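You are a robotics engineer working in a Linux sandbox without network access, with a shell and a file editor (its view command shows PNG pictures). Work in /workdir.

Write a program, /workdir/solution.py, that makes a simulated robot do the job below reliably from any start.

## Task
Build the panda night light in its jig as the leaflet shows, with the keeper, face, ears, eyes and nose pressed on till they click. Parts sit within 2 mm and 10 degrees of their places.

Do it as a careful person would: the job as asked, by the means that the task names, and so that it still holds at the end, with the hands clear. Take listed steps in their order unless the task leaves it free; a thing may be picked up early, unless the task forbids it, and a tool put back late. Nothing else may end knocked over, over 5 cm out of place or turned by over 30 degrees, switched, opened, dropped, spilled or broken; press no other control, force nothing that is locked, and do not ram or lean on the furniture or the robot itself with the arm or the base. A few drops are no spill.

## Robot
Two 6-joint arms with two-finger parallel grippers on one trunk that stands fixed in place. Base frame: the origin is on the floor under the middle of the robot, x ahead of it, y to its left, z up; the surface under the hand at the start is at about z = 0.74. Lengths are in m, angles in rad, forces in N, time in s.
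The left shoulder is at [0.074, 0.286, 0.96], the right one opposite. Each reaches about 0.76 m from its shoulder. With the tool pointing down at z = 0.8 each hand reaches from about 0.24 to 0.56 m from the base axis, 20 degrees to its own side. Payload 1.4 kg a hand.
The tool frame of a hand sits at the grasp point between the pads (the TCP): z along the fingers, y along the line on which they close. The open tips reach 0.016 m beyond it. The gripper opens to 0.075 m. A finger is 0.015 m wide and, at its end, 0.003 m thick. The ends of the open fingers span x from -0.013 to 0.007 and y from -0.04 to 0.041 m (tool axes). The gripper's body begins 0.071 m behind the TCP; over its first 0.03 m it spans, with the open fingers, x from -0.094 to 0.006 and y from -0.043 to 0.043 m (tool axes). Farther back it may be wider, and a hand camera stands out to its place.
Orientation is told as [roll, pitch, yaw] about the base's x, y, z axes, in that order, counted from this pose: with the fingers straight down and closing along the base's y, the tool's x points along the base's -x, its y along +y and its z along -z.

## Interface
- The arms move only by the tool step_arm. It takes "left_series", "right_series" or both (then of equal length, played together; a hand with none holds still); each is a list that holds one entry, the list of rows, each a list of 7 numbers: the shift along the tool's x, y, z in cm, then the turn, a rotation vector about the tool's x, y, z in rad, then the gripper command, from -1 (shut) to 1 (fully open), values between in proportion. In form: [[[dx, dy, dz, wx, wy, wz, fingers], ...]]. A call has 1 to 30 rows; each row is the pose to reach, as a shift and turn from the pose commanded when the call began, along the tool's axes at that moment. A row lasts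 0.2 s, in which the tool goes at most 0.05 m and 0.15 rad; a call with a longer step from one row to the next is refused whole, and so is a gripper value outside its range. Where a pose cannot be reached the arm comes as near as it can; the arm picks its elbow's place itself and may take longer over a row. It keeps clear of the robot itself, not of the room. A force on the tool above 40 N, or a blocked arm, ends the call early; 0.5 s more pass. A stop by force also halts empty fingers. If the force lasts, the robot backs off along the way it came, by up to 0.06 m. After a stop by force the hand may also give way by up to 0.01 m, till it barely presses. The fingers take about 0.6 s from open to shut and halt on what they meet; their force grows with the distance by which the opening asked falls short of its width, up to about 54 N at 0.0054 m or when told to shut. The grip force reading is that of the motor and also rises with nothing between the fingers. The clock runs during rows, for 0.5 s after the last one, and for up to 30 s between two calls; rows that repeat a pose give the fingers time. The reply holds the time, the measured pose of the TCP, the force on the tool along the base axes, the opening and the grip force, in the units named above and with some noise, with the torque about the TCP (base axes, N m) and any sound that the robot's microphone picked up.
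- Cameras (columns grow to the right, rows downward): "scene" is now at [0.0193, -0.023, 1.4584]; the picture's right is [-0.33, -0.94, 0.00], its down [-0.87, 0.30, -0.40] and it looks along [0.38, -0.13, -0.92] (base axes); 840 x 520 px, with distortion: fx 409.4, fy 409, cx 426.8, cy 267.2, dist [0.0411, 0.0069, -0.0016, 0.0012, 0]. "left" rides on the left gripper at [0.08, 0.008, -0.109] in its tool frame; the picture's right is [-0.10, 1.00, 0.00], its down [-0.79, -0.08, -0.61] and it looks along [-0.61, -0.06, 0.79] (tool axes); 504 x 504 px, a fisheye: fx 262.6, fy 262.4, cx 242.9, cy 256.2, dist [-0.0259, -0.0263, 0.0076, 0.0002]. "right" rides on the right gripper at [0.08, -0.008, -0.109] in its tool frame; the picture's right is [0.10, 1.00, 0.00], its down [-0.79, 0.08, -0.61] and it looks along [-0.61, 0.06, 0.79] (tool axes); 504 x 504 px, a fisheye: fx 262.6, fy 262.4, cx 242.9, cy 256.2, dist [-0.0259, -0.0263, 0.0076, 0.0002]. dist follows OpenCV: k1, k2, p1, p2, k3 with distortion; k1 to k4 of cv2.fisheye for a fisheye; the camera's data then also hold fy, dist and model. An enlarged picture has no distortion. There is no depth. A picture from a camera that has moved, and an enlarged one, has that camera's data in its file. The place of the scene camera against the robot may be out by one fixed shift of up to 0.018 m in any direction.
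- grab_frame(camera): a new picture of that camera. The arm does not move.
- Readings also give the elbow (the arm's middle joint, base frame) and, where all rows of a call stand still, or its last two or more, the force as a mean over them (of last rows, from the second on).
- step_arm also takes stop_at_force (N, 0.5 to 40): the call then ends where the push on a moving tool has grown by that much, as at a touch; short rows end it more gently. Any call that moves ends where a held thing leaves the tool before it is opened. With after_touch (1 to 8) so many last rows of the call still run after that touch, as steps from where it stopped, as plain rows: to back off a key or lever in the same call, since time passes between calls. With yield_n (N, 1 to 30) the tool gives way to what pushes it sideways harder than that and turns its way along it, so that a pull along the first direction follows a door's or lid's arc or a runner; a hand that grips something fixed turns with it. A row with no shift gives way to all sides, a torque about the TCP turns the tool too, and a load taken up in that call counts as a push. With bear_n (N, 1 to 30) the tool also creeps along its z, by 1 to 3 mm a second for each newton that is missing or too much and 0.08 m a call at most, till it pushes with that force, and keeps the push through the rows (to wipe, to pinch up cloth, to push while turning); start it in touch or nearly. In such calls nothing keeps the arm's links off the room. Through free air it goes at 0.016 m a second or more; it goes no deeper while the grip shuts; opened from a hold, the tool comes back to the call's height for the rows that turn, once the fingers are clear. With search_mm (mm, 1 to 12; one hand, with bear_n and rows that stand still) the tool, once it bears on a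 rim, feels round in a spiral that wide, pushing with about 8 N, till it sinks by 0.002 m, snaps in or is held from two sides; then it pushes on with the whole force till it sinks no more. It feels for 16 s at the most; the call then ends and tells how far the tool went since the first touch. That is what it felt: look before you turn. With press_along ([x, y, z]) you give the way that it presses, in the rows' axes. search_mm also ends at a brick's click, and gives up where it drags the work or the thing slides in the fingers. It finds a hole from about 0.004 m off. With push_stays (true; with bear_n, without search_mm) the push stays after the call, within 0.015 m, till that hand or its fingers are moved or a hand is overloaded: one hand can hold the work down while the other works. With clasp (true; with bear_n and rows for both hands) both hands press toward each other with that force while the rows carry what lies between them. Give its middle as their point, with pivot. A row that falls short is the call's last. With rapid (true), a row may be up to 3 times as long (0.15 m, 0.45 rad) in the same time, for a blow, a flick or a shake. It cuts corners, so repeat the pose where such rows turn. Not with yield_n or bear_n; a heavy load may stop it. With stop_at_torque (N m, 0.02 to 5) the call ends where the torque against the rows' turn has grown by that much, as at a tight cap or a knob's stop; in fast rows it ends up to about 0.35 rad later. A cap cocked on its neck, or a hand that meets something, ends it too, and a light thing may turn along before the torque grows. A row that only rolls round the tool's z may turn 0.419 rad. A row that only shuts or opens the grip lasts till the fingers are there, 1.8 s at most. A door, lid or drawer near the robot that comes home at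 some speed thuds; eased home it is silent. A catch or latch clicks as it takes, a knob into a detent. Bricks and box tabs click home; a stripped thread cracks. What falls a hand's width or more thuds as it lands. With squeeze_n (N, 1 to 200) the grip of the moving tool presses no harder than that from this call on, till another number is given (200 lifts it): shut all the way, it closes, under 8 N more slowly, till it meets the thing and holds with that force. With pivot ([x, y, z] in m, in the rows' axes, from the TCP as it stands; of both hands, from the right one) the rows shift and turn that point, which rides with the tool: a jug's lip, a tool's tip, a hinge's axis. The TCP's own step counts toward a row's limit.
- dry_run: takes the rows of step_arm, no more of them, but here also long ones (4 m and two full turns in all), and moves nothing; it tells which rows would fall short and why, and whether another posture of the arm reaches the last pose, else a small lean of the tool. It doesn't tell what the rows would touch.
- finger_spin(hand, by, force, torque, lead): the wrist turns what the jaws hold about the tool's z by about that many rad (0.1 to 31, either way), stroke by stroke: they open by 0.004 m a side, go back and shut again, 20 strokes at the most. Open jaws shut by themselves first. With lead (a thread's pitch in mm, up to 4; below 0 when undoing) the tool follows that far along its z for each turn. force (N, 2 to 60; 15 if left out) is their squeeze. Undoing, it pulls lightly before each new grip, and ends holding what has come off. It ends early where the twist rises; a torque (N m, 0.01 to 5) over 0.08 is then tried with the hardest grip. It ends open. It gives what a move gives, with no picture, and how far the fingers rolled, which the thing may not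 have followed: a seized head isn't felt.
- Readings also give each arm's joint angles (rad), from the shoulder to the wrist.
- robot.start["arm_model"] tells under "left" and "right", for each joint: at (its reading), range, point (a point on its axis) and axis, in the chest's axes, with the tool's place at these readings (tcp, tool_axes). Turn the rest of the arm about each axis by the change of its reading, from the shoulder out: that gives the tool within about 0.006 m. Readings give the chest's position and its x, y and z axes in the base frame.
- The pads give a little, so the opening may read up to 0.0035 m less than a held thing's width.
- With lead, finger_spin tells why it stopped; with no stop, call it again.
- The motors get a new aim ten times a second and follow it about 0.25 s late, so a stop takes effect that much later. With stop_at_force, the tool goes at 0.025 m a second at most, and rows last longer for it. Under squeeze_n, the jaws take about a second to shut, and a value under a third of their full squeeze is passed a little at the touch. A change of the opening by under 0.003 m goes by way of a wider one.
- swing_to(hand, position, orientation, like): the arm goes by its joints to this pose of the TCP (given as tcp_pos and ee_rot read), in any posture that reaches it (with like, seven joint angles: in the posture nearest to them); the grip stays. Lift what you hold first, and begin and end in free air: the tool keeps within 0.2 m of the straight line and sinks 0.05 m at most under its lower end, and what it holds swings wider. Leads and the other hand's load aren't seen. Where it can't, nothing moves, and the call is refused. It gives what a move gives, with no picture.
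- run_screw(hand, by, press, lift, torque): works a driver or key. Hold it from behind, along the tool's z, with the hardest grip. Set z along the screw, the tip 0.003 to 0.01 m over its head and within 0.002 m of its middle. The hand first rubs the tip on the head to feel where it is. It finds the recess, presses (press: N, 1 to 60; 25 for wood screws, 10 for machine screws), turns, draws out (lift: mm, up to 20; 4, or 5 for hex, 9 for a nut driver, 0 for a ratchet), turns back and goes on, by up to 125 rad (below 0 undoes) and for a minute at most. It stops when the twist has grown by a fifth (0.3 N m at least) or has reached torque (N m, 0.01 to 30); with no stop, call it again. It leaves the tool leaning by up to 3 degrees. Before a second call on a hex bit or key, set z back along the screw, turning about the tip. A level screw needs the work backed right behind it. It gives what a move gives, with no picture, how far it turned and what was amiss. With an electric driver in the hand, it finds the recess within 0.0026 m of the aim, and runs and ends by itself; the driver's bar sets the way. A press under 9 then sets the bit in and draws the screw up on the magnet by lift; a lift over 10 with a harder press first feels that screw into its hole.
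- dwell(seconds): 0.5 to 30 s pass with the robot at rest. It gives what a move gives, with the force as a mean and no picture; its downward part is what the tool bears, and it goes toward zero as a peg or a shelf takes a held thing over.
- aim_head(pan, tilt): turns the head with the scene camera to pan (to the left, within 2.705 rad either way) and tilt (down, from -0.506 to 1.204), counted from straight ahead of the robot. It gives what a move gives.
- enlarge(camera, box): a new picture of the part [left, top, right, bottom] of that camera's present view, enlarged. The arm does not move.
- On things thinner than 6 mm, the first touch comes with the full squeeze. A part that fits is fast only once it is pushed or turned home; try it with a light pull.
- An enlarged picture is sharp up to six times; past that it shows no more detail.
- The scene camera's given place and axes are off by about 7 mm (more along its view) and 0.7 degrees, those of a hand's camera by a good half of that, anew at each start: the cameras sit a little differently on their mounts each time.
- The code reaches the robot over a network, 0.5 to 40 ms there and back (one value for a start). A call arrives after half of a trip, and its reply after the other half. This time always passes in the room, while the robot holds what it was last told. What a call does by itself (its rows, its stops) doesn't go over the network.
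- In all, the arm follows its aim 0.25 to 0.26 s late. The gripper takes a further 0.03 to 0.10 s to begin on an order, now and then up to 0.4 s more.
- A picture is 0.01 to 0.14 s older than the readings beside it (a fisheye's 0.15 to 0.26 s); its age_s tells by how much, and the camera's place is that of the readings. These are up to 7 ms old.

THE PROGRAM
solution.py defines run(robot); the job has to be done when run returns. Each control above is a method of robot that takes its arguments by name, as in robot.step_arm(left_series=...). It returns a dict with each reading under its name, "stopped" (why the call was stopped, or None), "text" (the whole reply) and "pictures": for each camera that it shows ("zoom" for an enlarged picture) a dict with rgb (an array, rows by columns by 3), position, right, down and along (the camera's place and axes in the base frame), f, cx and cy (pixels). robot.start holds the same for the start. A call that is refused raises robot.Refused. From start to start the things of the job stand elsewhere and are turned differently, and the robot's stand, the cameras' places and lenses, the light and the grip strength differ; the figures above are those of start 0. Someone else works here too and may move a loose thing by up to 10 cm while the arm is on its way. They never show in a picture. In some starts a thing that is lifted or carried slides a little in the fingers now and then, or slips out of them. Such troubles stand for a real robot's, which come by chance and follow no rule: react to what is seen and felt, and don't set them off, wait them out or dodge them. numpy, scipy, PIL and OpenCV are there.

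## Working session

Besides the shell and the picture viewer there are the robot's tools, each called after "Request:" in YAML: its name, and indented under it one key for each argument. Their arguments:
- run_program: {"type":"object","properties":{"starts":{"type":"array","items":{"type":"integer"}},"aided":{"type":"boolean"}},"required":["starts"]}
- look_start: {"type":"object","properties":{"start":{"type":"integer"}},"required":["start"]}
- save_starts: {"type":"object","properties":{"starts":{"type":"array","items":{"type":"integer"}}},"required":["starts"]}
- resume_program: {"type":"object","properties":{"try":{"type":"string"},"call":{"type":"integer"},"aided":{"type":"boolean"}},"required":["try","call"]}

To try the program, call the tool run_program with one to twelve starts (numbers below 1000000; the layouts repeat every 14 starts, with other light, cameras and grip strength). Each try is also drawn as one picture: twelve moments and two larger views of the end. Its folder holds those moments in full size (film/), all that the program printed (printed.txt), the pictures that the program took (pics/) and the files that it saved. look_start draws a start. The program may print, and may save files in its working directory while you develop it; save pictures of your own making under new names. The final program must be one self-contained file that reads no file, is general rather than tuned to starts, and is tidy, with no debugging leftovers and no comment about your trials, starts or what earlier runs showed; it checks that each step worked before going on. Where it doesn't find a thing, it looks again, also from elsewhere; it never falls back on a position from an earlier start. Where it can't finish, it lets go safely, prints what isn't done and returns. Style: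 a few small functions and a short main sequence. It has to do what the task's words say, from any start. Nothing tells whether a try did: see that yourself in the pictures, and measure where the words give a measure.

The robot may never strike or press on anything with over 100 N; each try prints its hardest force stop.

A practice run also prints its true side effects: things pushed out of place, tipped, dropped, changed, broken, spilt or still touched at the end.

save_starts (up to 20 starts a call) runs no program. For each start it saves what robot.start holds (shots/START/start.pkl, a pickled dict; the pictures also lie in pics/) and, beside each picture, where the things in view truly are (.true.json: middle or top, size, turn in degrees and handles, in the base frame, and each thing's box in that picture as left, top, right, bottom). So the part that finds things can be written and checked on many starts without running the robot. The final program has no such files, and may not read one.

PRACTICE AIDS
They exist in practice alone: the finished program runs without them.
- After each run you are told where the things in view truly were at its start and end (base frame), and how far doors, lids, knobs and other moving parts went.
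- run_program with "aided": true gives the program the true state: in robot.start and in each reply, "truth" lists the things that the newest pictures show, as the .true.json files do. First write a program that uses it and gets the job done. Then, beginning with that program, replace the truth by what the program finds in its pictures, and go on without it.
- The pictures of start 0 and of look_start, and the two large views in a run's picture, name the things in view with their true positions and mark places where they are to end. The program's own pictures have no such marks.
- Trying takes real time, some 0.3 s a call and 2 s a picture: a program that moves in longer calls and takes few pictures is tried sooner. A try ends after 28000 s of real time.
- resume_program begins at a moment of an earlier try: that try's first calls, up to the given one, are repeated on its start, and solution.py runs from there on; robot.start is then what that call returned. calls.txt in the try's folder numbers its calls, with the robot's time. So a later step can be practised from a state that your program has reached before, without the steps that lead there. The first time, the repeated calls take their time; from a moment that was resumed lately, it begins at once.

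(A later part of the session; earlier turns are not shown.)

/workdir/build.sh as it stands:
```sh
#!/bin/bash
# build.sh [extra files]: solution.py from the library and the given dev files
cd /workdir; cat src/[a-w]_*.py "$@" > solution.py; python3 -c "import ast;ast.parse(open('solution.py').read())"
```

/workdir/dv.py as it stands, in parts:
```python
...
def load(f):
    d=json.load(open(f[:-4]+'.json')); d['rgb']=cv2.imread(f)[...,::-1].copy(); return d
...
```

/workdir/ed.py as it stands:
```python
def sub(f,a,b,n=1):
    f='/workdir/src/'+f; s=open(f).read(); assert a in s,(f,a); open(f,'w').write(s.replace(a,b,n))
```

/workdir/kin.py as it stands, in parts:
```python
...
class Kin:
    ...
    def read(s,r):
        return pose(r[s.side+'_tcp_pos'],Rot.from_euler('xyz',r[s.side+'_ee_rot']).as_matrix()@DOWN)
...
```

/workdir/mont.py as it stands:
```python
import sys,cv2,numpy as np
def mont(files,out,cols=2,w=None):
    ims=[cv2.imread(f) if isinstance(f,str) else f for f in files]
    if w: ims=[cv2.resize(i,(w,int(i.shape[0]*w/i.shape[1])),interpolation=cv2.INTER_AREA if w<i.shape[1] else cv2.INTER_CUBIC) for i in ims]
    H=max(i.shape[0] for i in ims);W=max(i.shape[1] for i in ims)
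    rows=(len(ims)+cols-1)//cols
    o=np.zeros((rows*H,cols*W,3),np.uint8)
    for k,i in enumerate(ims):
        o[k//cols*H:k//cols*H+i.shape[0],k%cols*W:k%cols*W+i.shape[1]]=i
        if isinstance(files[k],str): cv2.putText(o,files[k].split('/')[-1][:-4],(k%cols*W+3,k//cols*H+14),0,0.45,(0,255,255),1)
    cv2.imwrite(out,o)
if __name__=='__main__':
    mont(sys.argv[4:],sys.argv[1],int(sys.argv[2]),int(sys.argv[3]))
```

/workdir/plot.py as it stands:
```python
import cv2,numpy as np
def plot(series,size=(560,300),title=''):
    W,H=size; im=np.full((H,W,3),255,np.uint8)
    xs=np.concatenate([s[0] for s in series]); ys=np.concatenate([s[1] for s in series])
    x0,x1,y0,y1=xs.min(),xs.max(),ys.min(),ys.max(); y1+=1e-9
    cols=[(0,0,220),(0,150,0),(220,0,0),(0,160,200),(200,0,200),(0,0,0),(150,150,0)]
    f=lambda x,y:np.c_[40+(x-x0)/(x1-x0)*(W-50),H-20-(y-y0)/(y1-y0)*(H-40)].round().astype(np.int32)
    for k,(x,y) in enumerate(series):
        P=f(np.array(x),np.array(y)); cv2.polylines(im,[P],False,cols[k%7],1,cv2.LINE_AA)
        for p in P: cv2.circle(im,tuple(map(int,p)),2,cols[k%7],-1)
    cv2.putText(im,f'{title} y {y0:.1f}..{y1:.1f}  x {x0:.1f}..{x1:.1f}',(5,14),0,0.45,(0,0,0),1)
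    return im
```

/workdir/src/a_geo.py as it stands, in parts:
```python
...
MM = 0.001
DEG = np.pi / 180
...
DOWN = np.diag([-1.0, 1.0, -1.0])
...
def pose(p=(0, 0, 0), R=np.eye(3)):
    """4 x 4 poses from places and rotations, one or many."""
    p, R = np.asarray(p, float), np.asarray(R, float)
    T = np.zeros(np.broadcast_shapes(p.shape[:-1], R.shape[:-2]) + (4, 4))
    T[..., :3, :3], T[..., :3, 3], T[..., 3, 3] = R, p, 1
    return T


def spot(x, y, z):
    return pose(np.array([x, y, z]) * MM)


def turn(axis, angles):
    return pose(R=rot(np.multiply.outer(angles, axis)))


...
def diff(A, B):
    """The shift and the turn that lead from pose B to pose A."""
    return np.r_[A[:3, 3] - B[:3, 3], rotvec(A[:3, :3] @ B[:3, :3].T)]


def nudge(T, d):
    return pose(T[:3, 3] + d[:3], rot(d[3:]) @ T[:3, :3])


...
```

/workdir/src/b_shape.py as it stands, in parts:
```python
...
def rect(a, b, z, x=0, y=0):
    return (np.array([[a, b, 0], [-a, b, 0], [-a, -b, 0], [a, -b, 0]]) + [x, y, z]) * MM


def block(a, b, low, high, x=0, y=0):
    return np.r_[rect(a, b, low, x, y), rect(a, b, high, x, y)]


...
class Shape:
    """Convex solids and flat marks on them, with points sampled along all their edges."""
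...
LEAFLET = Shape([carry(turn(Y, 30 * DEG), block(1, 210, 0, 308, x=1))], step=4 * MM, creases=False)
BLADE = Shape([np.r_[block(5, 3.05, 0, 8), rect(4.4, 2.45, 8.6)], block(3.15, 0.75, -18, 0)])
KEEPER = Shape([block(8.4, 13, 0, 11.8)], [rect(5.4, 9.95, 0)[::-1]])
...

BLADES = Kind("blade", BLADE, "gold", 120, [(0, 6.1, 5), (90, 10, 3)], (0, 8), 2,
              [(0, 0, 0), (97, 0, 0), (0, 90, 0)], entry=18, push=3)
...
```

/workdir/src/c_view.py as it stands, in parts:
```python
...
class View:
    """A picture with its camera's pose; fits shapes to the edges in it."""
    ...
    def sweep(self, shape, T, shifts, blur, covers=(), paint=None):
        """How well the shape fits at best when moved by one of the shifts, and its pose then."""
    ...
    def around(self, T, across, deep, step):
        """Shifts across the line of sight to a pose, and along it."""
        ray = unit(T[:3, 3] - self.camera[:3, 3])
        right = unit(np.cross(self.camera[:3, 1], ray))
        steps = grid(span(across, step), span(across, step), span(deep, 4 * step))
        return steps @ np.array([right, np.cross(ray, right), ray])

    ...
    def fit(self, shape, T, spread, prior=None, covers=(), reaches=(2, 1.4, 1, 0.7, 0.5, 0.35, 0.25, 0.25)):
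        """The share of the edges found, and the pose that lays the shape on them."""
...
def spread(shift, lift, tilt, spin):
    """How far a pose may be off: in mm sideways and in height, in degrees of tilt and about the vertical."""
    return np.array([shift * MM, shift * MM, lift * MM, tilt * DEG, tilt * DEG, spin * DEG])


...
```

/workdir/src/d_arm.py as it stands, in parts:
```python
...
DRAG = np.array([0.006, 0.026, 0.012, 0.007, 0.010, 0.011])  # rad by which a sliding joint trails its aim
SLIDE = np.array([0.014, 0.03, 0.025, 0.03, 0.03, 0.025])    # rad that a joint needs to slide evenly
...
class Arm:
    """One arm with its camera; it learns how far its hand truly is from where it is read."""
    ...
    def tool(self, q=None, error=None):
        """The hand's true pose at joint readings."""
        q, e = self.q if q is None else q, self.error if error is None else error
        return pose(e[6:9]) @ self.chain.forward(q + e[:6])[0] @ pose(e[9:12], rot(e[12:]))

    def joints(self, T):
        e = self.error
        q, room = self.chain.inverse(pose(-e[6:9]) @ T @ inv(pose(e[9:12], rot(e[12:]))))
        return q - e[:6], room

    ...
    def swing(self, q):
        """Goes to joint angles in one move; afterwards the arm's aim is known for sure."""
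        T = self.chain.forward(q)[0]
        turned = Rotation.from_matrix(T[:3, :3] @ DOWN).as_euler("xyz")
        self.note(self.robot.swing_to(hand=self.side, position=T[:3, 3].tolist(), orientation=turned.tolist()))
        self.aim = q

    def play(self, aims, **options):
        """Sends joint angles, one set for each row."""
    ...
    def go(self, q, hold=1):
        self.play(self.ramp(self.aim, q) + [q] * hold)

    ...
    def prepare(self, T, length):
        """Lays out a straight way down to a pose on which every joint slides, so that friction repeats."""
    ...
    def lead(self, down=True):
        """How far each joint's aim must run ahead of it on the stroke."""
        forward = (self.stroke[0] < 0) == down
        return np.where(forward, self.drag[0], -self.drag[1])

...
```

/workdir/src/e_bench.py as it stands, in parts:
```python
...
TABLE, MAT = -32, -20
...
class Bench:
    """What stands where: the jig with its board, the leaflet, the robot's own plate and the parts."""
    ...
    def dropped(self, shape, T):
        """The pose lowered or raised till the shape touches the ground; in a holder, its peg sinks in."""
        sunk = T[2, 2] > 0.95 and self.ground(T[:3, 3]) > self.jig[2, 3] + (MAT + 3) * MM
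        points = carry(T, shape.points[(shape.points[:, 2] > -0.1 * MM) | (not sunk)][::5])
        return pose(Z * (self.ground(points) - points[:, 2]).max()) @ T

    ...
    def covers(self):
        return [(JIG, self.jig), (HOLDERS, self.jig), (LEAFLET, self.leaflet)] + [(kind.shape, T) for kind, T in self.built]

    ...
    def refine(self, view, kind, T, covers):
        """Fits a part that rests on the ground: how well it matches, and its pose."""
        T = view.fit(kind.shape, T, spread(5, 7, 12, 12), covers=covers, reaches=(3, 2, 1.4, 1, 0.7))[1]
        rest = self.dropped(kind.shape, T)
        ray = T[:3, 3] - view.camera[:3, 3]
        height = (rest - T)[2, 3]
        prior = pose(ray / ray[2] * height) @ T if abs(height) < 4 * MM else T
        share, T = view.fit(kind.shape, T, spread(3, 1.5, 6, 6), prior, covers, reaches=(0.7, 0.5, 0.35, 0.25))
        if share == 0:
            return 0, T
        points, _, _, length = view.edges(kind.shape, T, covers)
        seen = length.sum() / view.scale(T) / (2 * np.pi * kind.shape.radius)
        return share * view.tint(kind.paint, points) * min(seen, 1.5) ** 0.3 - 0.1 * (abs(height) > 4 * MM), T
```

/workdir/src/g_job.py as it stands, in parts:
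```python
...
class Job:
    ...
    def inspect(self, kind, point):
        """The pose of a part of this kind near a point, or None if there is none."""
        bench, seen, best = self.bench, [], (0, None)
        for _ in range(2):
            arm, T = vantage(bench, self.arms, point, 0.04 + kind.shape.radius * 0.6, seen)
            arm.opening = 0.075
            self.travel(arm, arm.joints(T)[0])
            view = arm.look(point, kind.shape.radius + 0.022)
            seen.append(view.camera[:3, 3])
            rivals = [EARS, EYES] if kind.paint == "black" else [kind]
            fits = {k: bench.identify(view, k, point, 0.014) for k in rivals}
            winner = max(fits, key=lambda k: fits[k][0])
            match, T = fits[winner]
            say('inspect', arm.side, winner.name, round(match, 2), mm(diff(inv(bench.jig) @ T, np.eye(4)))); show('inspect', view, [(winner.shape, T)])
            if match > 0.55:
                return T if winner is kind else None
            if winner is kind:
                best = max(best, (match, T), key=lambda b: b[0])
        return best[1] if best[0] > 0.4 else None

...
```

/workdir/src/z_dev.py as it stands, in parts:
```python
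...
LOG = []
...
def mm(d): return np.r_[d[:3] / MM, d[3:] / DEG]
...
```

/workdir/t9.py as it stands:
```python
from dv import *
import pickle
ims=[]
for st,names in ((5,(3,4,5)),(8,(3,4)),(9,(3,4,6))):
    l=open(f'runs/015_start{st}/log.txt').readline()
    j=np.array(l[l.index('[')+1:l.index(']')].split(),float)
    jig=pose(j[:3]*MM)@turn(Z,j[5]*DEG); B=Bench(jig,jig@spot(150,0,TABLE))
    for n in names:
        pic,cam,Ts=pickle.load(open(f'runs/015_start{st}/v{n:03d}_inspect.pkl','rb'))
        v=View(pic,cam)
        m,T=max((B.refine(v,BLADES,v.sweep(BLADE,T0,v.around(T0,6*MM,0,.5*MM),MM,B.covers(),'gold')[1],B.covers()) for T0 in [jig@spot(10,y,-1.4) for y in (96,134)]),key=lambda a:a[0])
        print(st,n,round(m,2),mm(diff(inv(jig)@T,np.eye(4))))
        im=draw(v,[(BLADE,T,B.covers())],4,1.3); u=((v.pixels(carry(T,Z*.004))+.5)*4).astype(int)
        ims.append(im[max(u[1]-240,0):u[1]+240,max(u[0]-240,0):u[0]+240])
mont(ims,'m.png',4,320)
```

View /workdir/m.png

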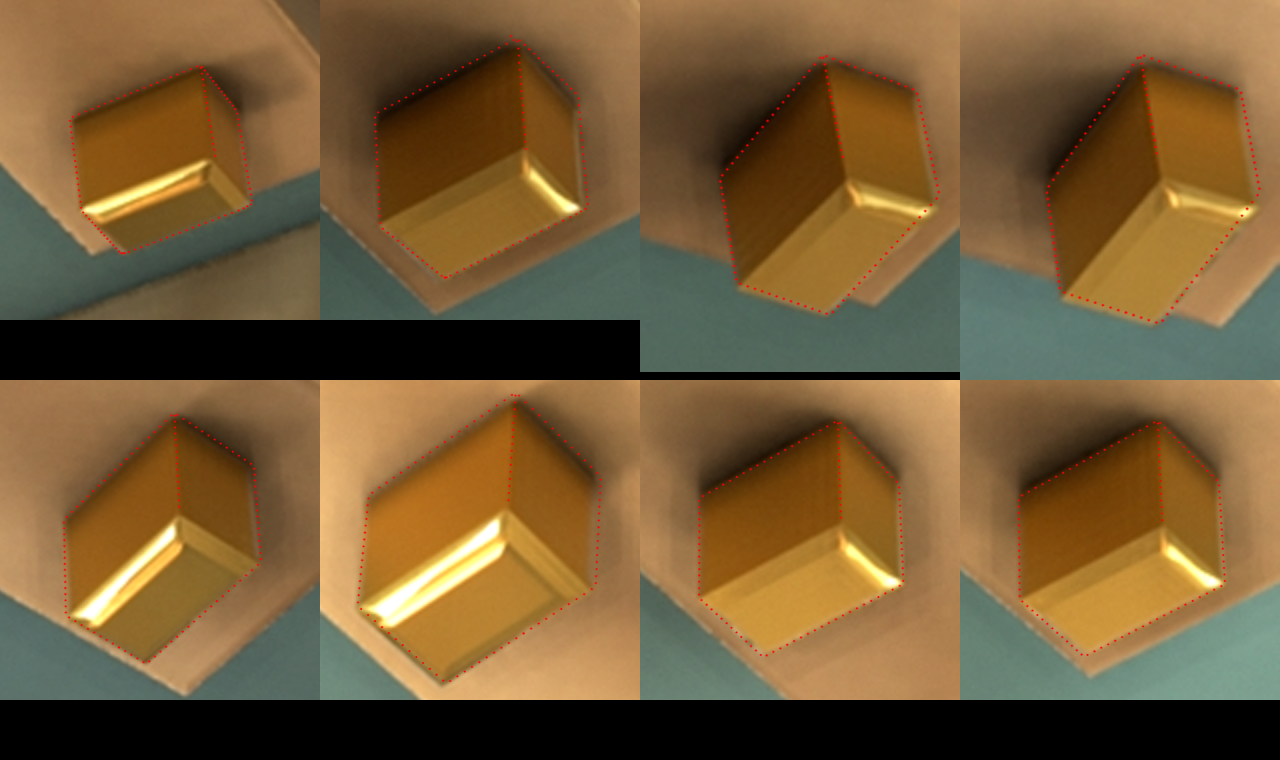

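```bash
cd /workdir && cat > t10.py <<'E'
from dv import *
V=[]
for st,names in ((5,(3,4,5)),(8,(3,4)),(9,(3,4,6))):
    l=open(f'runs/015_start{st}/log.txt').readline()
    j=np.array(l[l.index('[')+1:l.index(']')].split(),float)
    jig=pose(j[:3]*MM)@turn(Z,j[5]*DEG); B=Bench(jig,jig@spot(150,0,TABLE))
    for n in names:
        pic,cam,Ts=pickle.load(open(f'runs/015_start{st}/v{n:03d}_inspect.pkl','rb'))
        v=View(pic,cam)
        m,T=max((B.refine(v,BLADES,v.sweep(BLADE,T0,v.around(T0,6*MM,0,.5*MM),MM,B.covers(),'gold')[1],B.covers()) for T0 in [jig@spot(10,y,-1.4) for y in (96,134)]),key=lambda a:a[0])
        V.append((v,pose(T[:3,3]),jig))
for b in (2.9,3.0,3.1):
  for h in (7.6,8,8.3,8.6):
    for c in (.5,.8):
        S=Shape([np.r_[block(5,b,0,h-c),rect(5-c,b-c,h)]])
        r=[v.fit(S,T,spread(3,3,.3,3),reaches=(.7,.5,.35,.25,.2,.2)) for v,T,j in V]
        print(b,h,c,np.mean([x[0] for x in r]).round(3),np.mean([(x[1][2,3]-q[2][2,3])/MM for x,q in zip(r,V)]).round(2))
E
python3 t10.py | sort -k4 -r | head -6
```

```text
2.9 8.6 0.5 0.752 -0.99
3.0 8.6 0.5 0.731 -1.81
2.9 8.6 0.8 0.718 -0.76
2.9 8.3 0.5 0.716 -0.78
3.0 8.6 0.8 0.711 -0.64
3.1 8.3 0.5 0.709 -1.13
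```

```bash
cd /workdir && sed -i 's/^for b in .*/for a,b in ((4.8,2.75),(5,2.75),(4.8,2.9),(5,2.9),(5.1,2.9),(4.9,3)):/; s/for h in .*/for h in (8.2,8.5,8.8,9.1):/; s/block(5,b/block(a,b/; s/rect(5-c/rect(a-c/; s/print(b,h,c/print(a,b,h,c/' t10.py && python3 t10.py | sort -k5 -r | head -6
```

```text
5 2.9 9.1 0.5 0.77 -2.36
5.1 2.9 9.1 0.5 0.768 -3.35
5 2.9 8.8 0.8 0.758 -0.59
5 2.9 9.1 0.8 0.75 -1.02
5 2.9 8.5 0.5 0.746 -0.85
5 2.9 8.8 0.5 0.743 -1.16
```

```bash
cd /workdir && python3 - <<'E'
from ed import sub
sub('b_shape.py','block(5, 3.05, 0, 8), rect(4.4, 2.45, 8.6)','block(5, 2.9, 0, 8.1), rect(4.3, 2.2, 8.8)')
sub('b_shape.py','[(0, 6.1, 5), (90, 10, 3)]','[(0, 5.8, 5), (90, 10, 3)]')
sub('e_bench.py','''        rest = self.dropped(kind.shape, T)
''','''        level = abs(T[2, 2]) > np.cos(9 * DEG)
        if level:
            T = nudge(T, np.r_[0, 0, 0, np.cross(T[:3, 2], Z * np.sign(T[2, 2]))])
        rest = self.dropped(kind.shape, T)
''')
sub('e_bench.py','spread(3, 1.5, 6, 6), prior','spread(3, 1.5, 0.3 if level else 6, 6), prior')
sub('g_job.py','if match > 0.55:','if match > 0.5:')
E
python3 t9.py; ./build.sh src/z_dev.py src/x_run.py
cat > lg.sh <<'E'
#!/bin/bash
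# lg.sh RUN [pattern-to-drop]: short logs
for d in /workdir/runs/$1*; do echo "== $d"; grep -v '^  File\|^    [a-zA-Z~^]\|^     \|^cal \|^fingers\|^\[\|^face?\|^Traceback' $d/log.txt | grep -v "${2:-@@@}" | sed 's/  */ /g; s/\[ /[/g' | cut -c1-170; done
E
chmod +x lg.sh
```

```text
5 3 0.62 [ 7.78 94.71 -1.48  0.01  0.03 -2.45]
5 4 0.65 [  8.06 134.9   -2.32   0.01   0.    -0.68]
5 5 0.66 [ 10.58 135.37  -2.18   0.01  -0.    -0.8 ]
8 3 0.67 [ 10.47 134.42  -2.46   0.04   0.02   0.21]
8 4 0.62 [11.   98.82 -0.02  0.04 -0.01  1.21]
9 3 0.67 [ 10.46 135.13   0.65   0.02  -0.02   1.07]
9 4 0.64 [10.42 96.96 -2.08 -0.01 -0.   -0.4 ]
9 6 0.63 [ 10.64 135.02  -1.84  -0.    -0.01  -0.3 ]
```

Request:
run_program:
  starts: [5,9]
  aided: true

```text
start 5: the program ran to its end; ended at 492 s after 279 calls; force stops 0; side effects: panda pin is still touched; picture: runs/016_start5/film.png
truly, at the start (base frame, m): green circuit board middle [0.365, 0.075, 0.766], turned -90.0 degrees; flat mains blade middle [0.445, 0.041, 0.766], turned -90.0 degrees; orange pin keeper middle [0.287, 0.139, 0.746], turned 95.0 degrees; white panda face middle [0.451, -0.164, 0.76], turned -105.0 degrees; black panda ear middle [0.273, -0.201, 0.748], turned 39.0 degrees; black panda ear middle [0.391, 0.139, 0.761], turned -179.0 degrees; panda eye middle [0.372, 0.023, 0.759], turned 180.0 degrees; panda eye middle [0.32, -0.204, 0.759], turned 38.0 degrees; pink panda nose middle [0.308, -0.248, 0.759], turned -148.0 degrees; night light back shell middle [0.441, -0.055, 0.783], turned -90.0 degrees; night light work board middle [0.4, -0.055, 0.759], turned -90.0 degrees; round white bulb middle [0.357, 0.245, 0.791], turned -90.0 degrees; pink outlet face middle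 [0.39, -0.365, 0.758], turned -90.0 degrees; pink outlet face middle [0.327, -0.43, 0.758], turned -90.0 degrees; black shade ring middle [0.36, 0.345, 0.758], turned -90.0 degrees; enamel lamp shade middle [0.475, 0.265, 0.763], turned -90.0 degrees
truly, at the end (base frame, m): green circuit board middle [0.365, 0.075, 0.766], turned -90.0 degrees; flat mains blade middle [0.45, -0.068, 0.807], turned 113.0 degrees; flat mains blade middle [0.434, -0.048, 0.77], turned -83.0 degrees; orange pin keeper middle [0.287, 0.139, 0.746], turned 95.0 degrees; white panda face middle [0.451, -0.164, 0.76], turned -105.0 degrees; black panda ear middle [0.273, -0.201, 0.748], turned 39.0 degrees; black panda ear middle [0.391, 0.139, 0.761], turned -179.0 degrees; panda eye middle [0.372, 0.023, 0.759], turned 180.0 degrees; panda eye middle [0.32, -0.204, 0.759], turned 38.0 degrees; pink panda nose middle [0.308, -0.248, 0.759], turned -148.0 degrees; night light back shell middle [0.44, -0.054, 0.782], turned -90.0 degrees; night light work board middle [0.4, -0.055, 0.759], turned -90.0 degrees; night light leaflet middle [0.684, -0.032, 0.873], turned -91.0 degrees; pink outlet face middle [0.327, -0.43, 0.758], turned -90.0 degrees; pink outlet face middle [0.39, -0.365, 0.758], turned -90.0 degrees; pink outlet face middle [0.39, -0.43, 0.758], turned -90.0 degrees
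)
    ~~~~~~~~~~~^^^^^^^^^^^^^
  File "solution.py", line 1121, in install
    return self.seat(arm, kind, held, end)
           ~~~~~~~~~^^^^^^^^^^^^^^^^^^^^^^
  File "solution.py", line 1088, in seat
    raise Trouble(f"the {kind.name} does not go in")
<run_path>.Trouble: the blade does not go in

start 9: the program ran to its end; ended at 197 s after 95 calls; force stops 0; side effects: none; picture: runs/016_start9/film.png
truly, at the start (base frame, m): green circuit board middle [0.265, 0.125, 0.766], turned -90.0 degrees; flat mains blade middle [0.345, 0.129, 0.766], turned -90.0 degrees; flat mains blade middle [0.345, 0.091, 0.766], turned -90.0 degrees; orange pin keeper middle [0.391, 0.036, 0.758], turned 3.0 degrees; white panda face middle [0.214, -0.183, 0.76], turned 84.0 degrees; black panda ear middle [0.412, -0.088, 0.748], turned 127.0 degrees; black panda ear middle [0.338, -0.181, 0.761], turned -32.0 degrees; panda eye middle [0.364, -0.086, 0.759], turned 115.0 degrees; panda eye middle [0.205, 0.107, 0.759], turned 77.0 degrees; pink panda nose middle [0.282, -0.034, 0.759], turned 72.0 degrees; night light back shell middle [0.341, -0.005, 0.783], turned -90.0 degrees; night light work board middle [0.3, -0.005, 0.759], turned -90.0 degrees; round white bulb middle [0.257, 0.295, 0.791], turned -90.0 degrees; pink outlet face middle [0.29, -0.315, 0.758], turned -90.0 degrees; enamel lamp shade middle [0.375, 0.315, 0.763], turned -90.0 degrees; brass contact strip middle [0.35, -0.35, 0.761], turned -90.0 degrees
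truly, at the end (base frame, m): green circuit board middle [0.265, 0.125, 0.766], turned -90.0 degrees; flat mains blade middle [0.345, 0.129, 0.766], turned -90.0 degrees; flat mains blade middle [0.345, 0.091, 0.766], turned -90.0 degrees; orange pin keeper middle [0.391, 0.036, 0.758], turned 3.0 degrees; white panda face middle [0.214, -0.183, 0.76], turned 84.0 degrees; black panda ear middle [0.412, -0.088, 0.748], turned 127.0 degrees; black panda ear middle [0.338, -0.181, 0.761], turned -32.0 degrees; panda eye middle [0.364, -0.086, 0.759], turned 115.0 degrees; panda eye middle [0.205, 0.107, 0.759], turned 77.0 degrees; pink panda nose middle [0.282, -0.034, 0.759], turned 72.0 degrees; night light back shell middle [0.341, -0.005, 0.783], turned -90.0 degrees; night light work board middle [0.3, -0.005, 0.759], turned -90.0 degrees; round white bulb middle [0.257, 0.295, 0.791], turned -90.0 degrees; enamel lamp shade middle [0.375, 0.315, 0.763], turned -90.0 degrees; night light leaflet middle [0.584, 0.016, 0.873], turned -93.0 degrees; pink outlet face middle [0.227, -0.38, 0.758], turned -90.0 degrees
ll(kind, place)
    ~~~~~~~~~~~^^^^^^^^^^^^^
  File "solution.py", line 1119, in install
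    held = self.pick(arm, kind, T, hand, width)
  File "solution.py", line 1034, in pick
    raise Trouble(f"the {kind.name} is not between the fingers")
<run_path>.Trouble: the blade is not between the fingers
```

```bash
cd /workdir; ./lg.sh 016 | head -150
```

```text
== /workdir/runs/016_start5
jig 0.7614229972434264 [440.38 -49.49 779.88 -0.24 -0.33 -0.61]
inspect left blade 0.54 [10.36 95.09 -0.13 0.03 -0.04 0.72]
PLAN blade 14.6 left True lean 7.53710769736222 7.4999999999999645 grip [2.52 0. 16.97] 104.2
 hover [1.51 -0.68 1.47 -0.36 -0.27 -0.14]
 hover [-0.47 0.22 -0.24 0.03 -0.04 0.33]
pick 0.68 [-2.29 2.17 1.06 -0.01 0.04 -0.81] 0.0218
 down [1.29 -0.09 -0.53 0.1 -0.23 -0.2 ]
 gap 0.005 0.0058 28.1
 hover [1.2 -2.39 -0.49 -0.6 -0.53 -0.01]
 hover [2.81 -3.26 -0.43 -0.51 -0.7 -0.18]
 hover [2.39 -1.91 -0.32 -0.39 -0.41 -0.09]
 hover [1.47 -0.73 -0.38 -0.28 -0.3 -0.06]
 held 0.64 [-0.01 0.46 0.19 -0.28 0.72 0.05]
hover 0.61 [2.55 0.65 2.53 -0. 0.34 0.15] part [-3.26 0.68 20.74 0.65 0.61 -0.47] [6.6, -6.1, 0.9]
 hover [3.81 -2.58 2.41 -0.7 -0.73 -0.32]
 hover [-0.98 -0.01 1.83 -0.07 0.05 0.27]
 hover [0.74 -1.48 0.67 0.01 -0.18 -0.07]
 hover [0.87 0.94 2.11 -0.27 -0.23 0.11]
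 held 0.62 [-0.09 -0.06 0.09 0.16 -0.15 -0.05]
hover 0.63 [3.69 -0.2 3.46 -0.24 0.2 0.17] part [0.23 1.27 22.31 -0.04 -0.07 0.18] [6.7, -6.7, 0.6]
 enter [1.9 -0.85 -1.4 -0.34 -0.46 0.09]
 held 0.66 [-0.17 -0.02 0.39 0.21 0.11 0.04]
enter 0.51 [2.91 0.83 3.3 0.05 0.83 0.2 ] part [-0.75 -0.06 16.36 -0.23 0.03 -0.18] [5.3, -5.1, -1.1]
 in [3.49 -1.24 1.34 -0.29 -0.69 0.08]
 held 0.28 [0.04 -0.02 0.12 0.12 -0.01 -0.06]
in 0.49 [0.96 0.97 -0.3 0.16 1.16 0.02] part [-1.02 -0.05 2.19 -0.36 -0.29 0.09] [-0.9, 0.2, 7.3]
 held 0.27 [0.04 -0.03 0.12 0.07 -0.06 -0.03]
pressed 0.49 [0.95 0.97 -0.31 0.16 1.16 0.02] part [-1.02 -0.06 2.2 -0.31 -0.34 0.06] [-0.9, 0.2, 7.3]
inspect left blade 0.59 [7.49 136.03 -0.61 0.05 0.02 177.51]
PLAN blade 4.2 left True lean 14.96806725751023 15.000000000000043 grip [0.04 0. 18.86] 209.2
 hover [1.05 -0.03 0.7 -0.11 -0.24 -0.04]
 hover [-0.25 -0.01 0.09 0.05 -0.02 0.23]
pick 0.61 [-0.48 -2.67 -0.4 -0.04 -0.03 1.74] 0.0218
 down [1.5 -0.63 0.38 0.28 0.04 -0.18]
 hover [0.79 -0.01 0.16 0.05 -0.3 -0.26]
 hover [0.57 -0.05 -0.01 -0.19 0.06 0.13]
 hover [0.81 -0.76 -0.04 0.3 -0.07 -0.07]
 hover [-0.93 1.15 -0.35 0.07 -0.01 -0.08]
 down [-0.01 -0.29 -0.78 -0.22 0. -0.33]
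 gap 0.0048 0.0058 27.9
 text 268.8 left hand out of reach, approached as far as the arm can: row 1 (row 1: joint 4, 6 at its end (1 is at the shoulder); short by 0.01 m and 0.052 rad)
 hover [-5.88 -12.67 -2.69 -2.46 4.28 -20.12]
 hover [-5.06 -11.78 -0. -2.03 3.33 -19.76]
 hover [-5.79 -10.4 0.2 -1.94 3.34 -19.43]
 hover [-5.58 -10.27 0.67 -1.79 3.12 -19.47]
 held 0.65 [-0.37 0.83 -0.06 -0.72 0.01 -0.06]
hover 0.54 [1.34 1.38 2.39 0.18 0.2 -0.56] part [4.21 3.2 19.43 0.54 -3.4 20.04] [5.2, -7.1, 3.0]
 hover [-8.81 -11.36 3.23 -1.09 4.39 -20.58]
 hover [-3.39 -9.04 3.55 -0.98 3.71 -20.17]
 hover [-5.7 -13.17 3.83 -1.83 3.89 -20.52]
 hover [-5.34 -11.71 3.52 -1.61 4.03 -20.32]
 held 0.68 [-0.17 0.12 0.12 -0.32 0.71 0.18]
hover 0.56 [1.2 0.8 2.39 0.05 -0.09 0.03] part [8.76 8.54 18.96 1. -4.56 19.65] [4.9, -6.4, 2.9]
 enter [-8.11 -5.12 -3.36 0.3 4.87 -19.42]
 held 0.45 [-0.26 -1.07 0.25 -0.05 0.1 0.29]
enter 0.54 [0.39 1.37 2.09 0.44 0.07 0.24] part [10.47 2.97 18.31 -0.65 -5.16 18.92] [4.7, -5.8, 5.2]
 in [-8.29 -4.21 -16.7 0.66 5.04 -21.51]
 held 0.59 [-0.14 -0.01 0.09 -0.87 -0.11 0.02]
in 0.54 [1.35 -0.26 0.52 0.27 0.02 0.3 ] part [11.22 1.96 18.61 -1.6 -5.2 21.35] [1.5, -3.3, 9.6]
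 hover [-4.11 -10.8 3.97 -1.33 4.07 -19.44]
 hover [-4.75 -8.71 4.35 -0.5 4.41 -19.41]
 hover [-4.38 -12.16 4.19 -1.15 4.27 -19.69]
 hover [-6.01 -9.98 4.18 -0.89 4.43 -19.74]
 held 0.69 [-0.41 -0.07 -0.19 -0.13 0.65 -0.07]
hover 0.55 [0.86 0.83 2.37 0.22 -0.01 0.36] part [7.17 5.77 18.67 0.51 -5.13 19.16] [5.1, -7.3, 3.3]
 hover [-7.5 -10.11 3.94 -0.41 4.95 -19.62]
 hover [-4.63 -10.95 4.28 -0.48 5.06 -19.48]
 hover [-7.13 -9.53 4.46 -0.42 5.01 -19.55]
 hover [-7.03 -9.44 4.42 -0.32 5.14 -19.57]
 held 0.71 [-0.4 -0. -0.13 -0.69 -0.23 0.03]
hover 0.54 [0.52 0.87 2.39 0.28 0.05 0.23] part [8.15 6.3 18.14 -0.33 -4.96 19.75] [5.0, -6.4, 3.1]
 enter [-8.63 -5.18 -2.88 1.11 5.98 -19.27]
 held 0.66 [-0.13 -0.15 0.23 0.18 0.44 -0.09]
enter 0.55 [0.12 1.53 1.98 0.32 0.18 0.33] part [11.15 1.44 17.84 -0.73 -6.47 19.21] [4.7, -6.4, 5.3]
 in [-8.31 -4.49 -16.24 1.06 6.05 -21.29]
 held 0.6 [-0.15 -0.36 0.25 0.34 0.81 -0.06]
in 0.54 [0.98 -0.26 0.42 0.19 0.13 0.28] part [10.67 2.23 17.82 -0.48 -6.76 21.26] [3.6, -4.2, 10.9]
 hover [-4.46 -9.27 4.89 -0.22 5.11 -19.18]
 hover [-5.81 -11.01 4.96 -0.14 5.24 -19.53]
 hover [-6.66 -9.16 5.03 0.07 5.68 -19.55]
 hover [-4.81 -12.04 4.6 -0.77 5.16 -19.47]
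 held 0.65 [-0.45 -0.48 0.07 0.43 0.14 -0.07]
hover 0.54 [0.75 0.99 2.35 0.24 -0.03 0.32] part [5.21 6.09 17.63 0.59 -5.05 19.34] [5.9, -5.3, 3.2]
 hover [-6.78 -11.37 5.33 -0.4 5.38 -19.8 ]
 hover [-5.53 -10.11 5.3 -0.6 5.05 -19.37]
 hover [-3.87 -12.46 5.37 -0.8 4.79 -19.45]
 hover [-4.42 -10.22 5.03 -0.44 5.07 -19.4 ]
 held 0.76 [-0.37 0.18 0.05 0.51 -0.96 -0.11]
hover 0.55 [0.96 0.91 2.49 0.3 -0.06 0.25] part [5.82 8.7 17.2 1.04 -3.73 19.67] [4.3, -6.0, 3.2]
 enter [-4.03 -7.24 -2.2 -0.43 4.06 -19.19]
 held 0.74 [0.05 0.06 -0.09 0.05 0.02 -0.2 ]
enter 0.54 [0.41 1.89 2.19 0.35 0.1 0.37] part [6.33 3.78 17.22 0.58 -4.15 19.19] [0.7, -2.4, 3.6]
 in [-4. -6.33 -15.34 -0.31 4.08 -21.59]
 held 0.73 [0.09 0.04 -0.17 0.15 -0.14 -0.16]
in 0.55 [0.86 -0.21 0.3 0.25 0.03 0.48] part [6.4 4.13 17.29 0.6 -3.97 21.49] [2.4, -3.4, 10.1]
 hover [-5.34 -11.77 5.47 -1.27 4.18 -19.49]
 hover [-5.34 -11.17 5.28 -1.15 4.14 -19.52]
 hover [-4.49 -9.52 5.55 -0.94 4.23 -19.44]
 hover [-4.28 -9.3 5.55 -0.74 4.08 -19.42]
 held 0.76 [-0.04 -0.09 -0.06 0.45 -0.19 0.04]
hover 0.55 [0.61 0.91 2.38 0.28 -0.01 0.28] part [7.11 9.98 17.12 1.78 -3.88 19.45] [3.1, -3.2, 1.6]
 hover [-3.36 -9.96 5.56 -1.49 3.3 -19.27]
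 hover [-4.02 -11.3 5.2 -1.56 3.81 -19.24]
 hover [-5. -11.26 5.41 -1.12 3.87 -19.55]
 hover [-4.41 -10.28 5.48 -1.23 3.56 -19.31]
 held 0.77 [0.14 0.04 -0.26 0.3 0.3 -0.07]
hover 0.54 [1.12 0.69 2.74 0.39 -0.08 0.19] part [6.83 8.96 17.26 1.61 -3.9 19.5 ] [6.3, -6.1, 3.4]
 enter [-6. -6.73 -2.08 -0.57 4. -19.43]
 held 0.74 [0.04 0. 0.06 -0.09 0.25 0.01]
enter 0.54 [0.14 1.56 2.22 0.34 0.11 0.3 ] part [8.62 3.16 17.13 0.64 -4.42 19.41] [5.0, -5.8, 4.4]
 in [-5.65 -7. -15.2 -0.41 4.01 -21.6 ]
 held 0.78 [0.01 0.02 0.02 0.07 0.03 -0.13]
in 0.54 [1.39 -0.62 0.52 0.2 0.09 0.51] part [7.99 4.44 17.1 0.79 -4.13 21.4 ] [3.2, -4.3, 10.5]
TROUBLE the blade does not go in
<run_path>.Trouble: the blade does not go in
== /workdir/runs/016_start9
jig 0.7772260037458241 [342.76 -5.16 771.43 -0. 0.39 0.14]
inspect left blade 0.58 [9.8 96.2 -0.57 0.02 -0.03 0.85]
PLAN blade 1.4 left True lean 0.033676192764887175 8.537736462515939e-07 grip [-1. 0. 19.] 98.8
 hover [1.87 -1.32 1.91 -0.58 -0.57 0.1 ]
 hover [0.56 0.5 -0.32 -0.07 -0.17 0.13]
pick 0.65 [2.14 0.76 0.07 0.09 0.08 -1.37] 0.026000000000000002
 down [0.74 -1.63 -0.33 0.07 -0.14 -0.15]
 hover [-0.76 -2.16 0.43 -0.16 -0.19 -0.16]
 hover [0.61 0.41 -0.2 -0.04 -0.03 0.13]
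 hover [0.62 0.41 0.42 -0.14 -0.04 -0.27]
 hover [0.67 -1.02 0.47 0.06 -0.02 0.25]
 down [-1.13 1.21 0.33 0.09 0.08 -0.15]
 hover [-1.55 -0.13 -0.56 0.19 0.09 -0.03]
 hover [1.01 0.21 1.53 -0.15 -0.14 0.01]
 hover [0.92 0.82 -0.9 -0.03 -0.03 0.07]
 hover [-1.47 -0.65 -0.45 0.24 -0.03 -0.14]
 down [-0.34 0.4 -1.75 0.07 -0.03 0.08]
 hover [-0.53 -0.83 -1.11 -0.05 -0.02 0.07]
 hover [1. 0.2 0.6 0.07 -0.14 0.08]
 hover [-0.72 -0.72 0.31 0.09 0.37 -0.15]
 hover [0.5 0.29 -0.25 -0.11 -0.31 0.13]
 gap 0.0 0.01 3.4
TROUBLE the blade is not between the fingers
<run_path>.Trouble: the blade is not between the fingers
```

```bash
cd /workdir && grep -n "268\.\|26[0-9]\." runs/016_start5/calls.txt | cut -c1-200 | head -5; ls old; grep -n "def \|for " src/x_exp.py | head -30; python3 mont.py m.png 3 420 runs/016_start5/v00{4,5,7,8}*.jpg runs/016_start5/v01{1,2}*.jpg
```

```text
122:122 261.4 s step_arm
123:123 267.9 s step_arm
124:124 268.8 s step_arm
an.py
an2.py
dev.py
exp.py
kin.py
t1.py
t3.py
t4.py
vis.py
1:def truth(robot, name, r=None):
2:    return [t for t in (r or robot.start)["truth"] if name in t["name"]]
3:def find_fingers(arm):
9:def calibrate(arm, jig):
11:    for k, (yaw, pitch, x, y) in enumerate([(0,10,0,0),(-60,15,0,0),(-20,35,0,0),(35,5,0,0),(-20,10,20,-50),(-20,15,-20,50)]):
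23:def find_jig(robot):
30:def run(robot):
33:def main(robot):
36:    A = {s: Arm(robot, s) for s in ('left','right')}
37:    for s, y in (('left',.35),('right',-.35)): A[s].swing(A[s].joints(pose([.25,y,1.0],DOWN))[0])
40:    def log(tag): LOG.append((tag, a.aim.copy(), a.q.copy(), slim(a.reply)))
44:    for rep in range(2):
48:        for dt in (.5,.5,1,2,4,8): a.note(robot.dwell(seconds=dt)); log('creep')
50:    for mode in ('cart','joint'):
53:        for F in (3,6,9,12,16,20,25,30):
61:    for F in (5,15,25):
```

View /workdir/m.png

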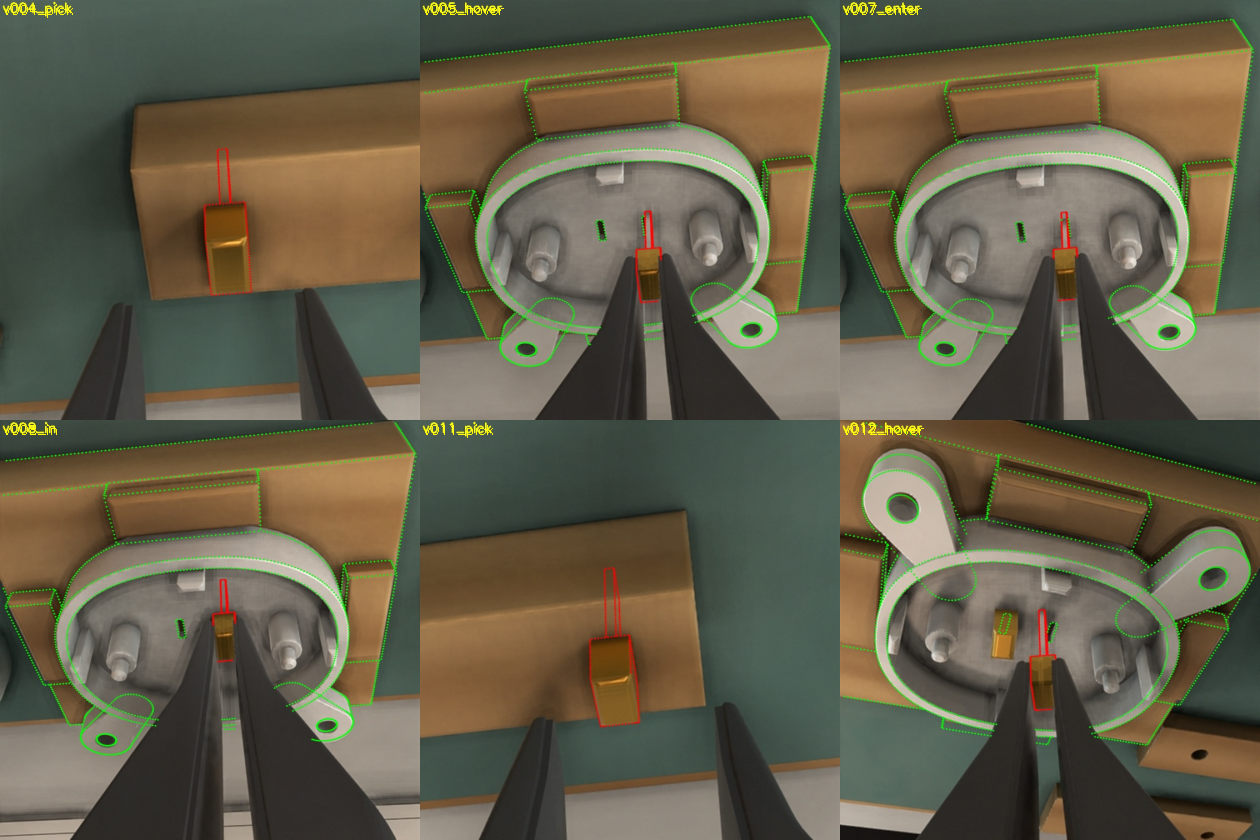

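```bash
cd /workdir && cat > src/x_exp.py <<'E'
def run(robot):
    A = {s: Arm(robot, s) for s in ('left','right')}
    for s, y in (('left',.35),('right',-.35)): A[s].swing(A[s].joints(pose([.25,y,1.0],DOWN))[0])
    a = A['left']; rng = np.random.default_rng(1)
    k = int(robot.start['truth'][0]['middle'][0]*1000) if 0 else 0
    x = [t for t in robot.start['truth'] if 'back shell' in t['name']]
    x = x[0]['middle'][0] if x else .4
    T0 = pose([x, -.02, .86]) @ turn(Z, 0.2) @ turn(-Y, (x-.33)*1.5) @ pose(R=DOWN)
    a.go(a.joints(T0)[0]); a.opening = 0.01
    def stroke(n, length=0.02):
        a.prepare(T0, length); s = a.stroke
        t = np.linspace(0, len(s)-1, n+1)
        s = np.array([np.interp(t, np.arange(len(s)), s[:, j]) for j in range(6)]).T
        return [s[0] + a.lead(False), *(s[1:] + a.lead()), a.lead()]
    def allslide(n, amp=1):
        a.prepare(T0, 0.02); s0 = np.sign(a.stroke[0]) * np.maximum(abs(a.stroke[0]), SLIDE*amp)
        s = np.linspace(1, 0, n+1)[:, None] * s0
        return [s[0] + a.lead(False), *(s[1:] + a.lead()), a.lead()]
    def ease(n):
        a.prepare(T0, 0.02); s0 = np.sign(a.stroke[0]) * np.maximum(abs(a.stroke[0]), SLIDE)
        s = np.linspace(1, 0, n+1)[:, None]**2 * s0
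        return [s[0] + a.lead(False), *(s[1:] + a.lead()), a.lead()]
    def dither(n, rep, hi, lo):
        a.prepare(T0, 0.02)
        return [a.stroke[0] + a.lead(False)] + [DRAG * m * (-1)**i * np.sign(-a.stroke[0]) for i, m in enumerate(np.linspace(hi, lo, n)) for _ in range(rep)] + [np.zeros(6)]
    V = {'cur6': stroke(6), 'cur3': stroke(3), 'cur14': stroke(14), 'all2': allslide(2), 'all4': allslide(4), 'all8': allslide(8), 'ease10': ease(10),
         'dith1': dither(24, 1, 2.6, 0.6), 'dith2': dither(13, 2, 1.8, 0.6)}
    for name, rows in V.items():
        for rep in range(7):
            T = nudge(T0, np.r_[rng.normal(0, 0.0015, 3), rng.normal(0, 0.003, 3)]); q = a.joints(T)[0]
            a.go(q + rows[0]); a.play([q + r for r in rows[1:]])
            LOG.append((name, q, a.q.copy(), diff(T, a.tool()), np.array(rows)))
    pickle.dump(LOG, open('log.pkl', 'wb'))
E
./build.sh src/z_dev.py src/x_exp.py
cat > t10.py <<'E'
from dv import *
for d in sorted(glob.glob('runs/'+sys.argv[1]+'*')):
    L=pickle.load(open(d+'/log.pkl','rb')); print(d, (L[0][4][0]*1e3).round())
    for n in dict.fromkeys(l[0] for l in L):
        e=np.array([l[1]-l[2] for l in L if l[0]==n])*1e3; c=np.array([mm(l[3]) for l in L if l[0]==n])
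        print(f'{n:8s}','mean',e.mean(0).round(1),'sd',e.std(0).round(1),'mm sd',c.std(0)[:3].round(2))
E
```

```text
(no output)
```

Request:
run_program:
  starts: [9,12]
  aided: true

```text
start 9: the program crashed; ended at 2 s after 2 calls; force stops 0; side effects: none; picture: runs/017_start9/film.png
truly, at the start (base frame, m): green circuit board middle [0.265, 0.125, 0.766], turned -90.0 degrees; flat mains blade middle [0.345, 0.129, 0.766], turned -90.0 degrees; flat mains blade middle [0.345, 0.091, 0.766], turned -90.0 degrees; orange pin keeper middle [0.391, 0.036, 0.758], turned 3.0 degrees; white panda face middle [0.214, -0.183, 0.76], turned 84.0 degrees; black panda ear middle [0.412, -0.088, 0.748], turned 127.0 degrees; black panda ear middle [0.338, -0.181, 0.761], turned -32.0 degrees; panda eye middle [0.364, -0.086, 0.759], turned 115.0 degrees; panda eye middle [0.205, 0.107, 0.759], turned 77.0 degrees; pink panda nose middle [0.282, -0.034, 0.759], turned 72.0 degrees; night light back shell middle [0.341, -0.005, 0.783], turned -90.0 degrees; night light work board middle [0.3, -0.005, 0.759], turned -90.0 degrees; round white bulb middle [0.257, 0.295, 0.791], turned -90.0 degrees; pink outlet face middle [0.29, -0.315, 0.758], turned -90.0 degrees; enamel lamp shade middle [0.375, 0.315, 0.763], turned -90.0 degrees; brass contact strip middle [0.35, -0.35, 0.761], turned -90.0 degrees
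truly, at the end (base frame, m): green circuit board middle [0.265, 0.125, 0.766], turned -90.0 degrees; flat mains blade middle [0.345, 0.129, 0.766], turned -90.0 degrees; flat mains blade middle [0.345, 0.091, 0.766], turned -90.0 degrees; orange pin keeper middle [0.391, 0.036, 0.758], turned 3.0 degrees; white panda face middle [0.214, -0.183, 0.76], turned 84.0 degrees; black panda ear middle [0.412, -0.088, 0.748], turned 127.0 degrees; black panda ear middle [0.338, -0.181, 0.761], turned -32.0 degrees; panda eye middle [0.364, -0.086, 0.759], turned 115.0 degrees; panda eye middle [0.205, 0.107, 0.759], turned 77.0 degrees; pink panda nose middle [0.282, -0.034, 0.759], turned 72.0 degrees; round white bulb middle [0.257, 0.295, 0.791], turned -90.0 degrees; pink outlet face middle [0.227, -0.38, 0.758], turned -90.0 degrees; black shade ring middle [0.26, 0.395, 0.758], turned -90.0 degrees; pink outlet face middle [0.29, -0.315, 0.758], turned -90.0 degrees; pink outlet face middle [0.29, -0.38, 0.758], turned -90.0 degrees; brass contact strip middle [0.35, -0.35, 0.761], turned -90.0 degrees
Traceback (most recent call last):
  File "solution.py", line 1157, in run
    x = x[0]['middle'][0] if x else .4
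        ~~~~^^^^^^^^^^
KeyError: 'middle'

start 12: the program crashed; ended at 2 s after 2 calls; force stops 0; side effects: none; picture: runs/017_start12/film.png
truly, at the start (base frame, m): green circuit board middle [0.465, 0.075, 0.766], turned -90.0 degrees; orange pin keeper middle [0.475, 0.153, 0.758], turned -122.0 degrees; white panda face middle [0.559, -0.241, 0.76], turned 30.0 degrees; black panda ear middle [0.45, -0.219, 0.761], turned -109.0 degrees; black panda ear middle [0.468, 0.018, 0.761], turned 79.0 degrees; panda eye middle [0.375, -0.19, 0.747], turned -63.0 degrees; panda eye middle [0.482, -0.078, 0.759], turned -137.0 degrees; round white bulb middle [0.457, 0.245, 0.791], turned -90.0 degrees; night light work board middle [0.5, -0.055, 0.759], turned -90.0 degrees; night light back shell middle [0.541, -0.055, 0.783], turned -90.0 degrees; black shade ring middle [0.46, 0.345, 0.758], turned -90.0 degrees; pink outlet face middle [0.49, -0.365, 0.758], turned -90.0 degrees; enamel lamp shade middle [0.575, 0.265, 0.763], turned -90.0 degrees; pink outlet face middle [0.427, -0.43, 0.758], turned -90.0 degrees; pink outlet face middle [0.49, -0.43, 0.758], turned -90.0 degrees; brass contact strip middle [0.55, -0.4, 0.761], turned -90.0 degrees
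truly, at the end (base frame, m): green circuit board middle [0.465, 0.075, 0.766], turned -90.0 degrees; orange pin keeper middle [0.475, 0.153, 0.758], turned -122.0 degrees; white panda face middle [0.559, -0.241, 0.76], turned 30.0 degrees; black panda ear middle [0.45, -0.219, 0.761], turned -109.0 degrees; black panda ear middle [0.468, 0.018, 0.761], turned 79.0 degrees; panda eye middle [0.375, -0.19, 0.747], turned -63.0 degrees; panda eye middle [0.482, -0.078, 0.759], turned -137.0 degrees; round white bulb middle [0.457, 0.245, 0.791], turned -90.0 degrees; pink outlet face middle [0.427, -0.43, 0.758], turned -90.0 degrees; black shade ring middle [0.46, 0.345, 0.758], turned -90.0 degrees; pink outlet face middle [0.49, -0.365, 0.758], turned -90.0 degrees; pink outlet face middle [0.49, -0.43, 0.758], turned -90.0 degrees; brass contact strip middle [0.55, -0.4, 0.761], turned -90.0 degrees; shaded lamp work board middle [0.525, 0.46, 0.757], turned -90.0 degrees; upper block shell middle [0.443, -0.605, 0.759], turned -90.0 degrees; enamel lamp shade middle [0.575, 0.265, 0.763], turned -90.0 degrees
Traceback (most recent call last):
  File "solution.py", line 1157, in run
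    x = x[0]['middle'][0] if x else .4
        ~~~~^^^^^^^^^^
KeyError: 'middle'
```

```bash
cd /workdir; python3 t10.py 017
```

```text
Traceback (most recent call last):
  File "/workdir/t10.py", line 3, in <module>
    L=pickle.load(open(d+'/log.pkl','rb')); print(d, (L[0][4][0]*1e3).round())
                  ~~~~^^^^^^^^^^^^^^^^^^^
FileNotFoundError: [Errno 2] No such file or directory: 'runs/017_start12/log.pkl'
```

```bash
cd /workdir && python3 - <<'E'
s=open('src/x_exp.py').read()
a=s.index("    k = int("); b=s.index("    T0 = ")
s=s[:a]+"    for x in (.34, .5): trial(a, x, rng)\ndef trial(a, x, rng):\n"+s[b:]
s=s.replace("LOG.append((name,","LOG.append((name+str(int(x*10)),").replace("range(7)","range(6)")
open('src/x_exp.py','w').write(s)
E
./build.sh src/z_dev.py src/x_exp.py
```

```text
(no output)
```

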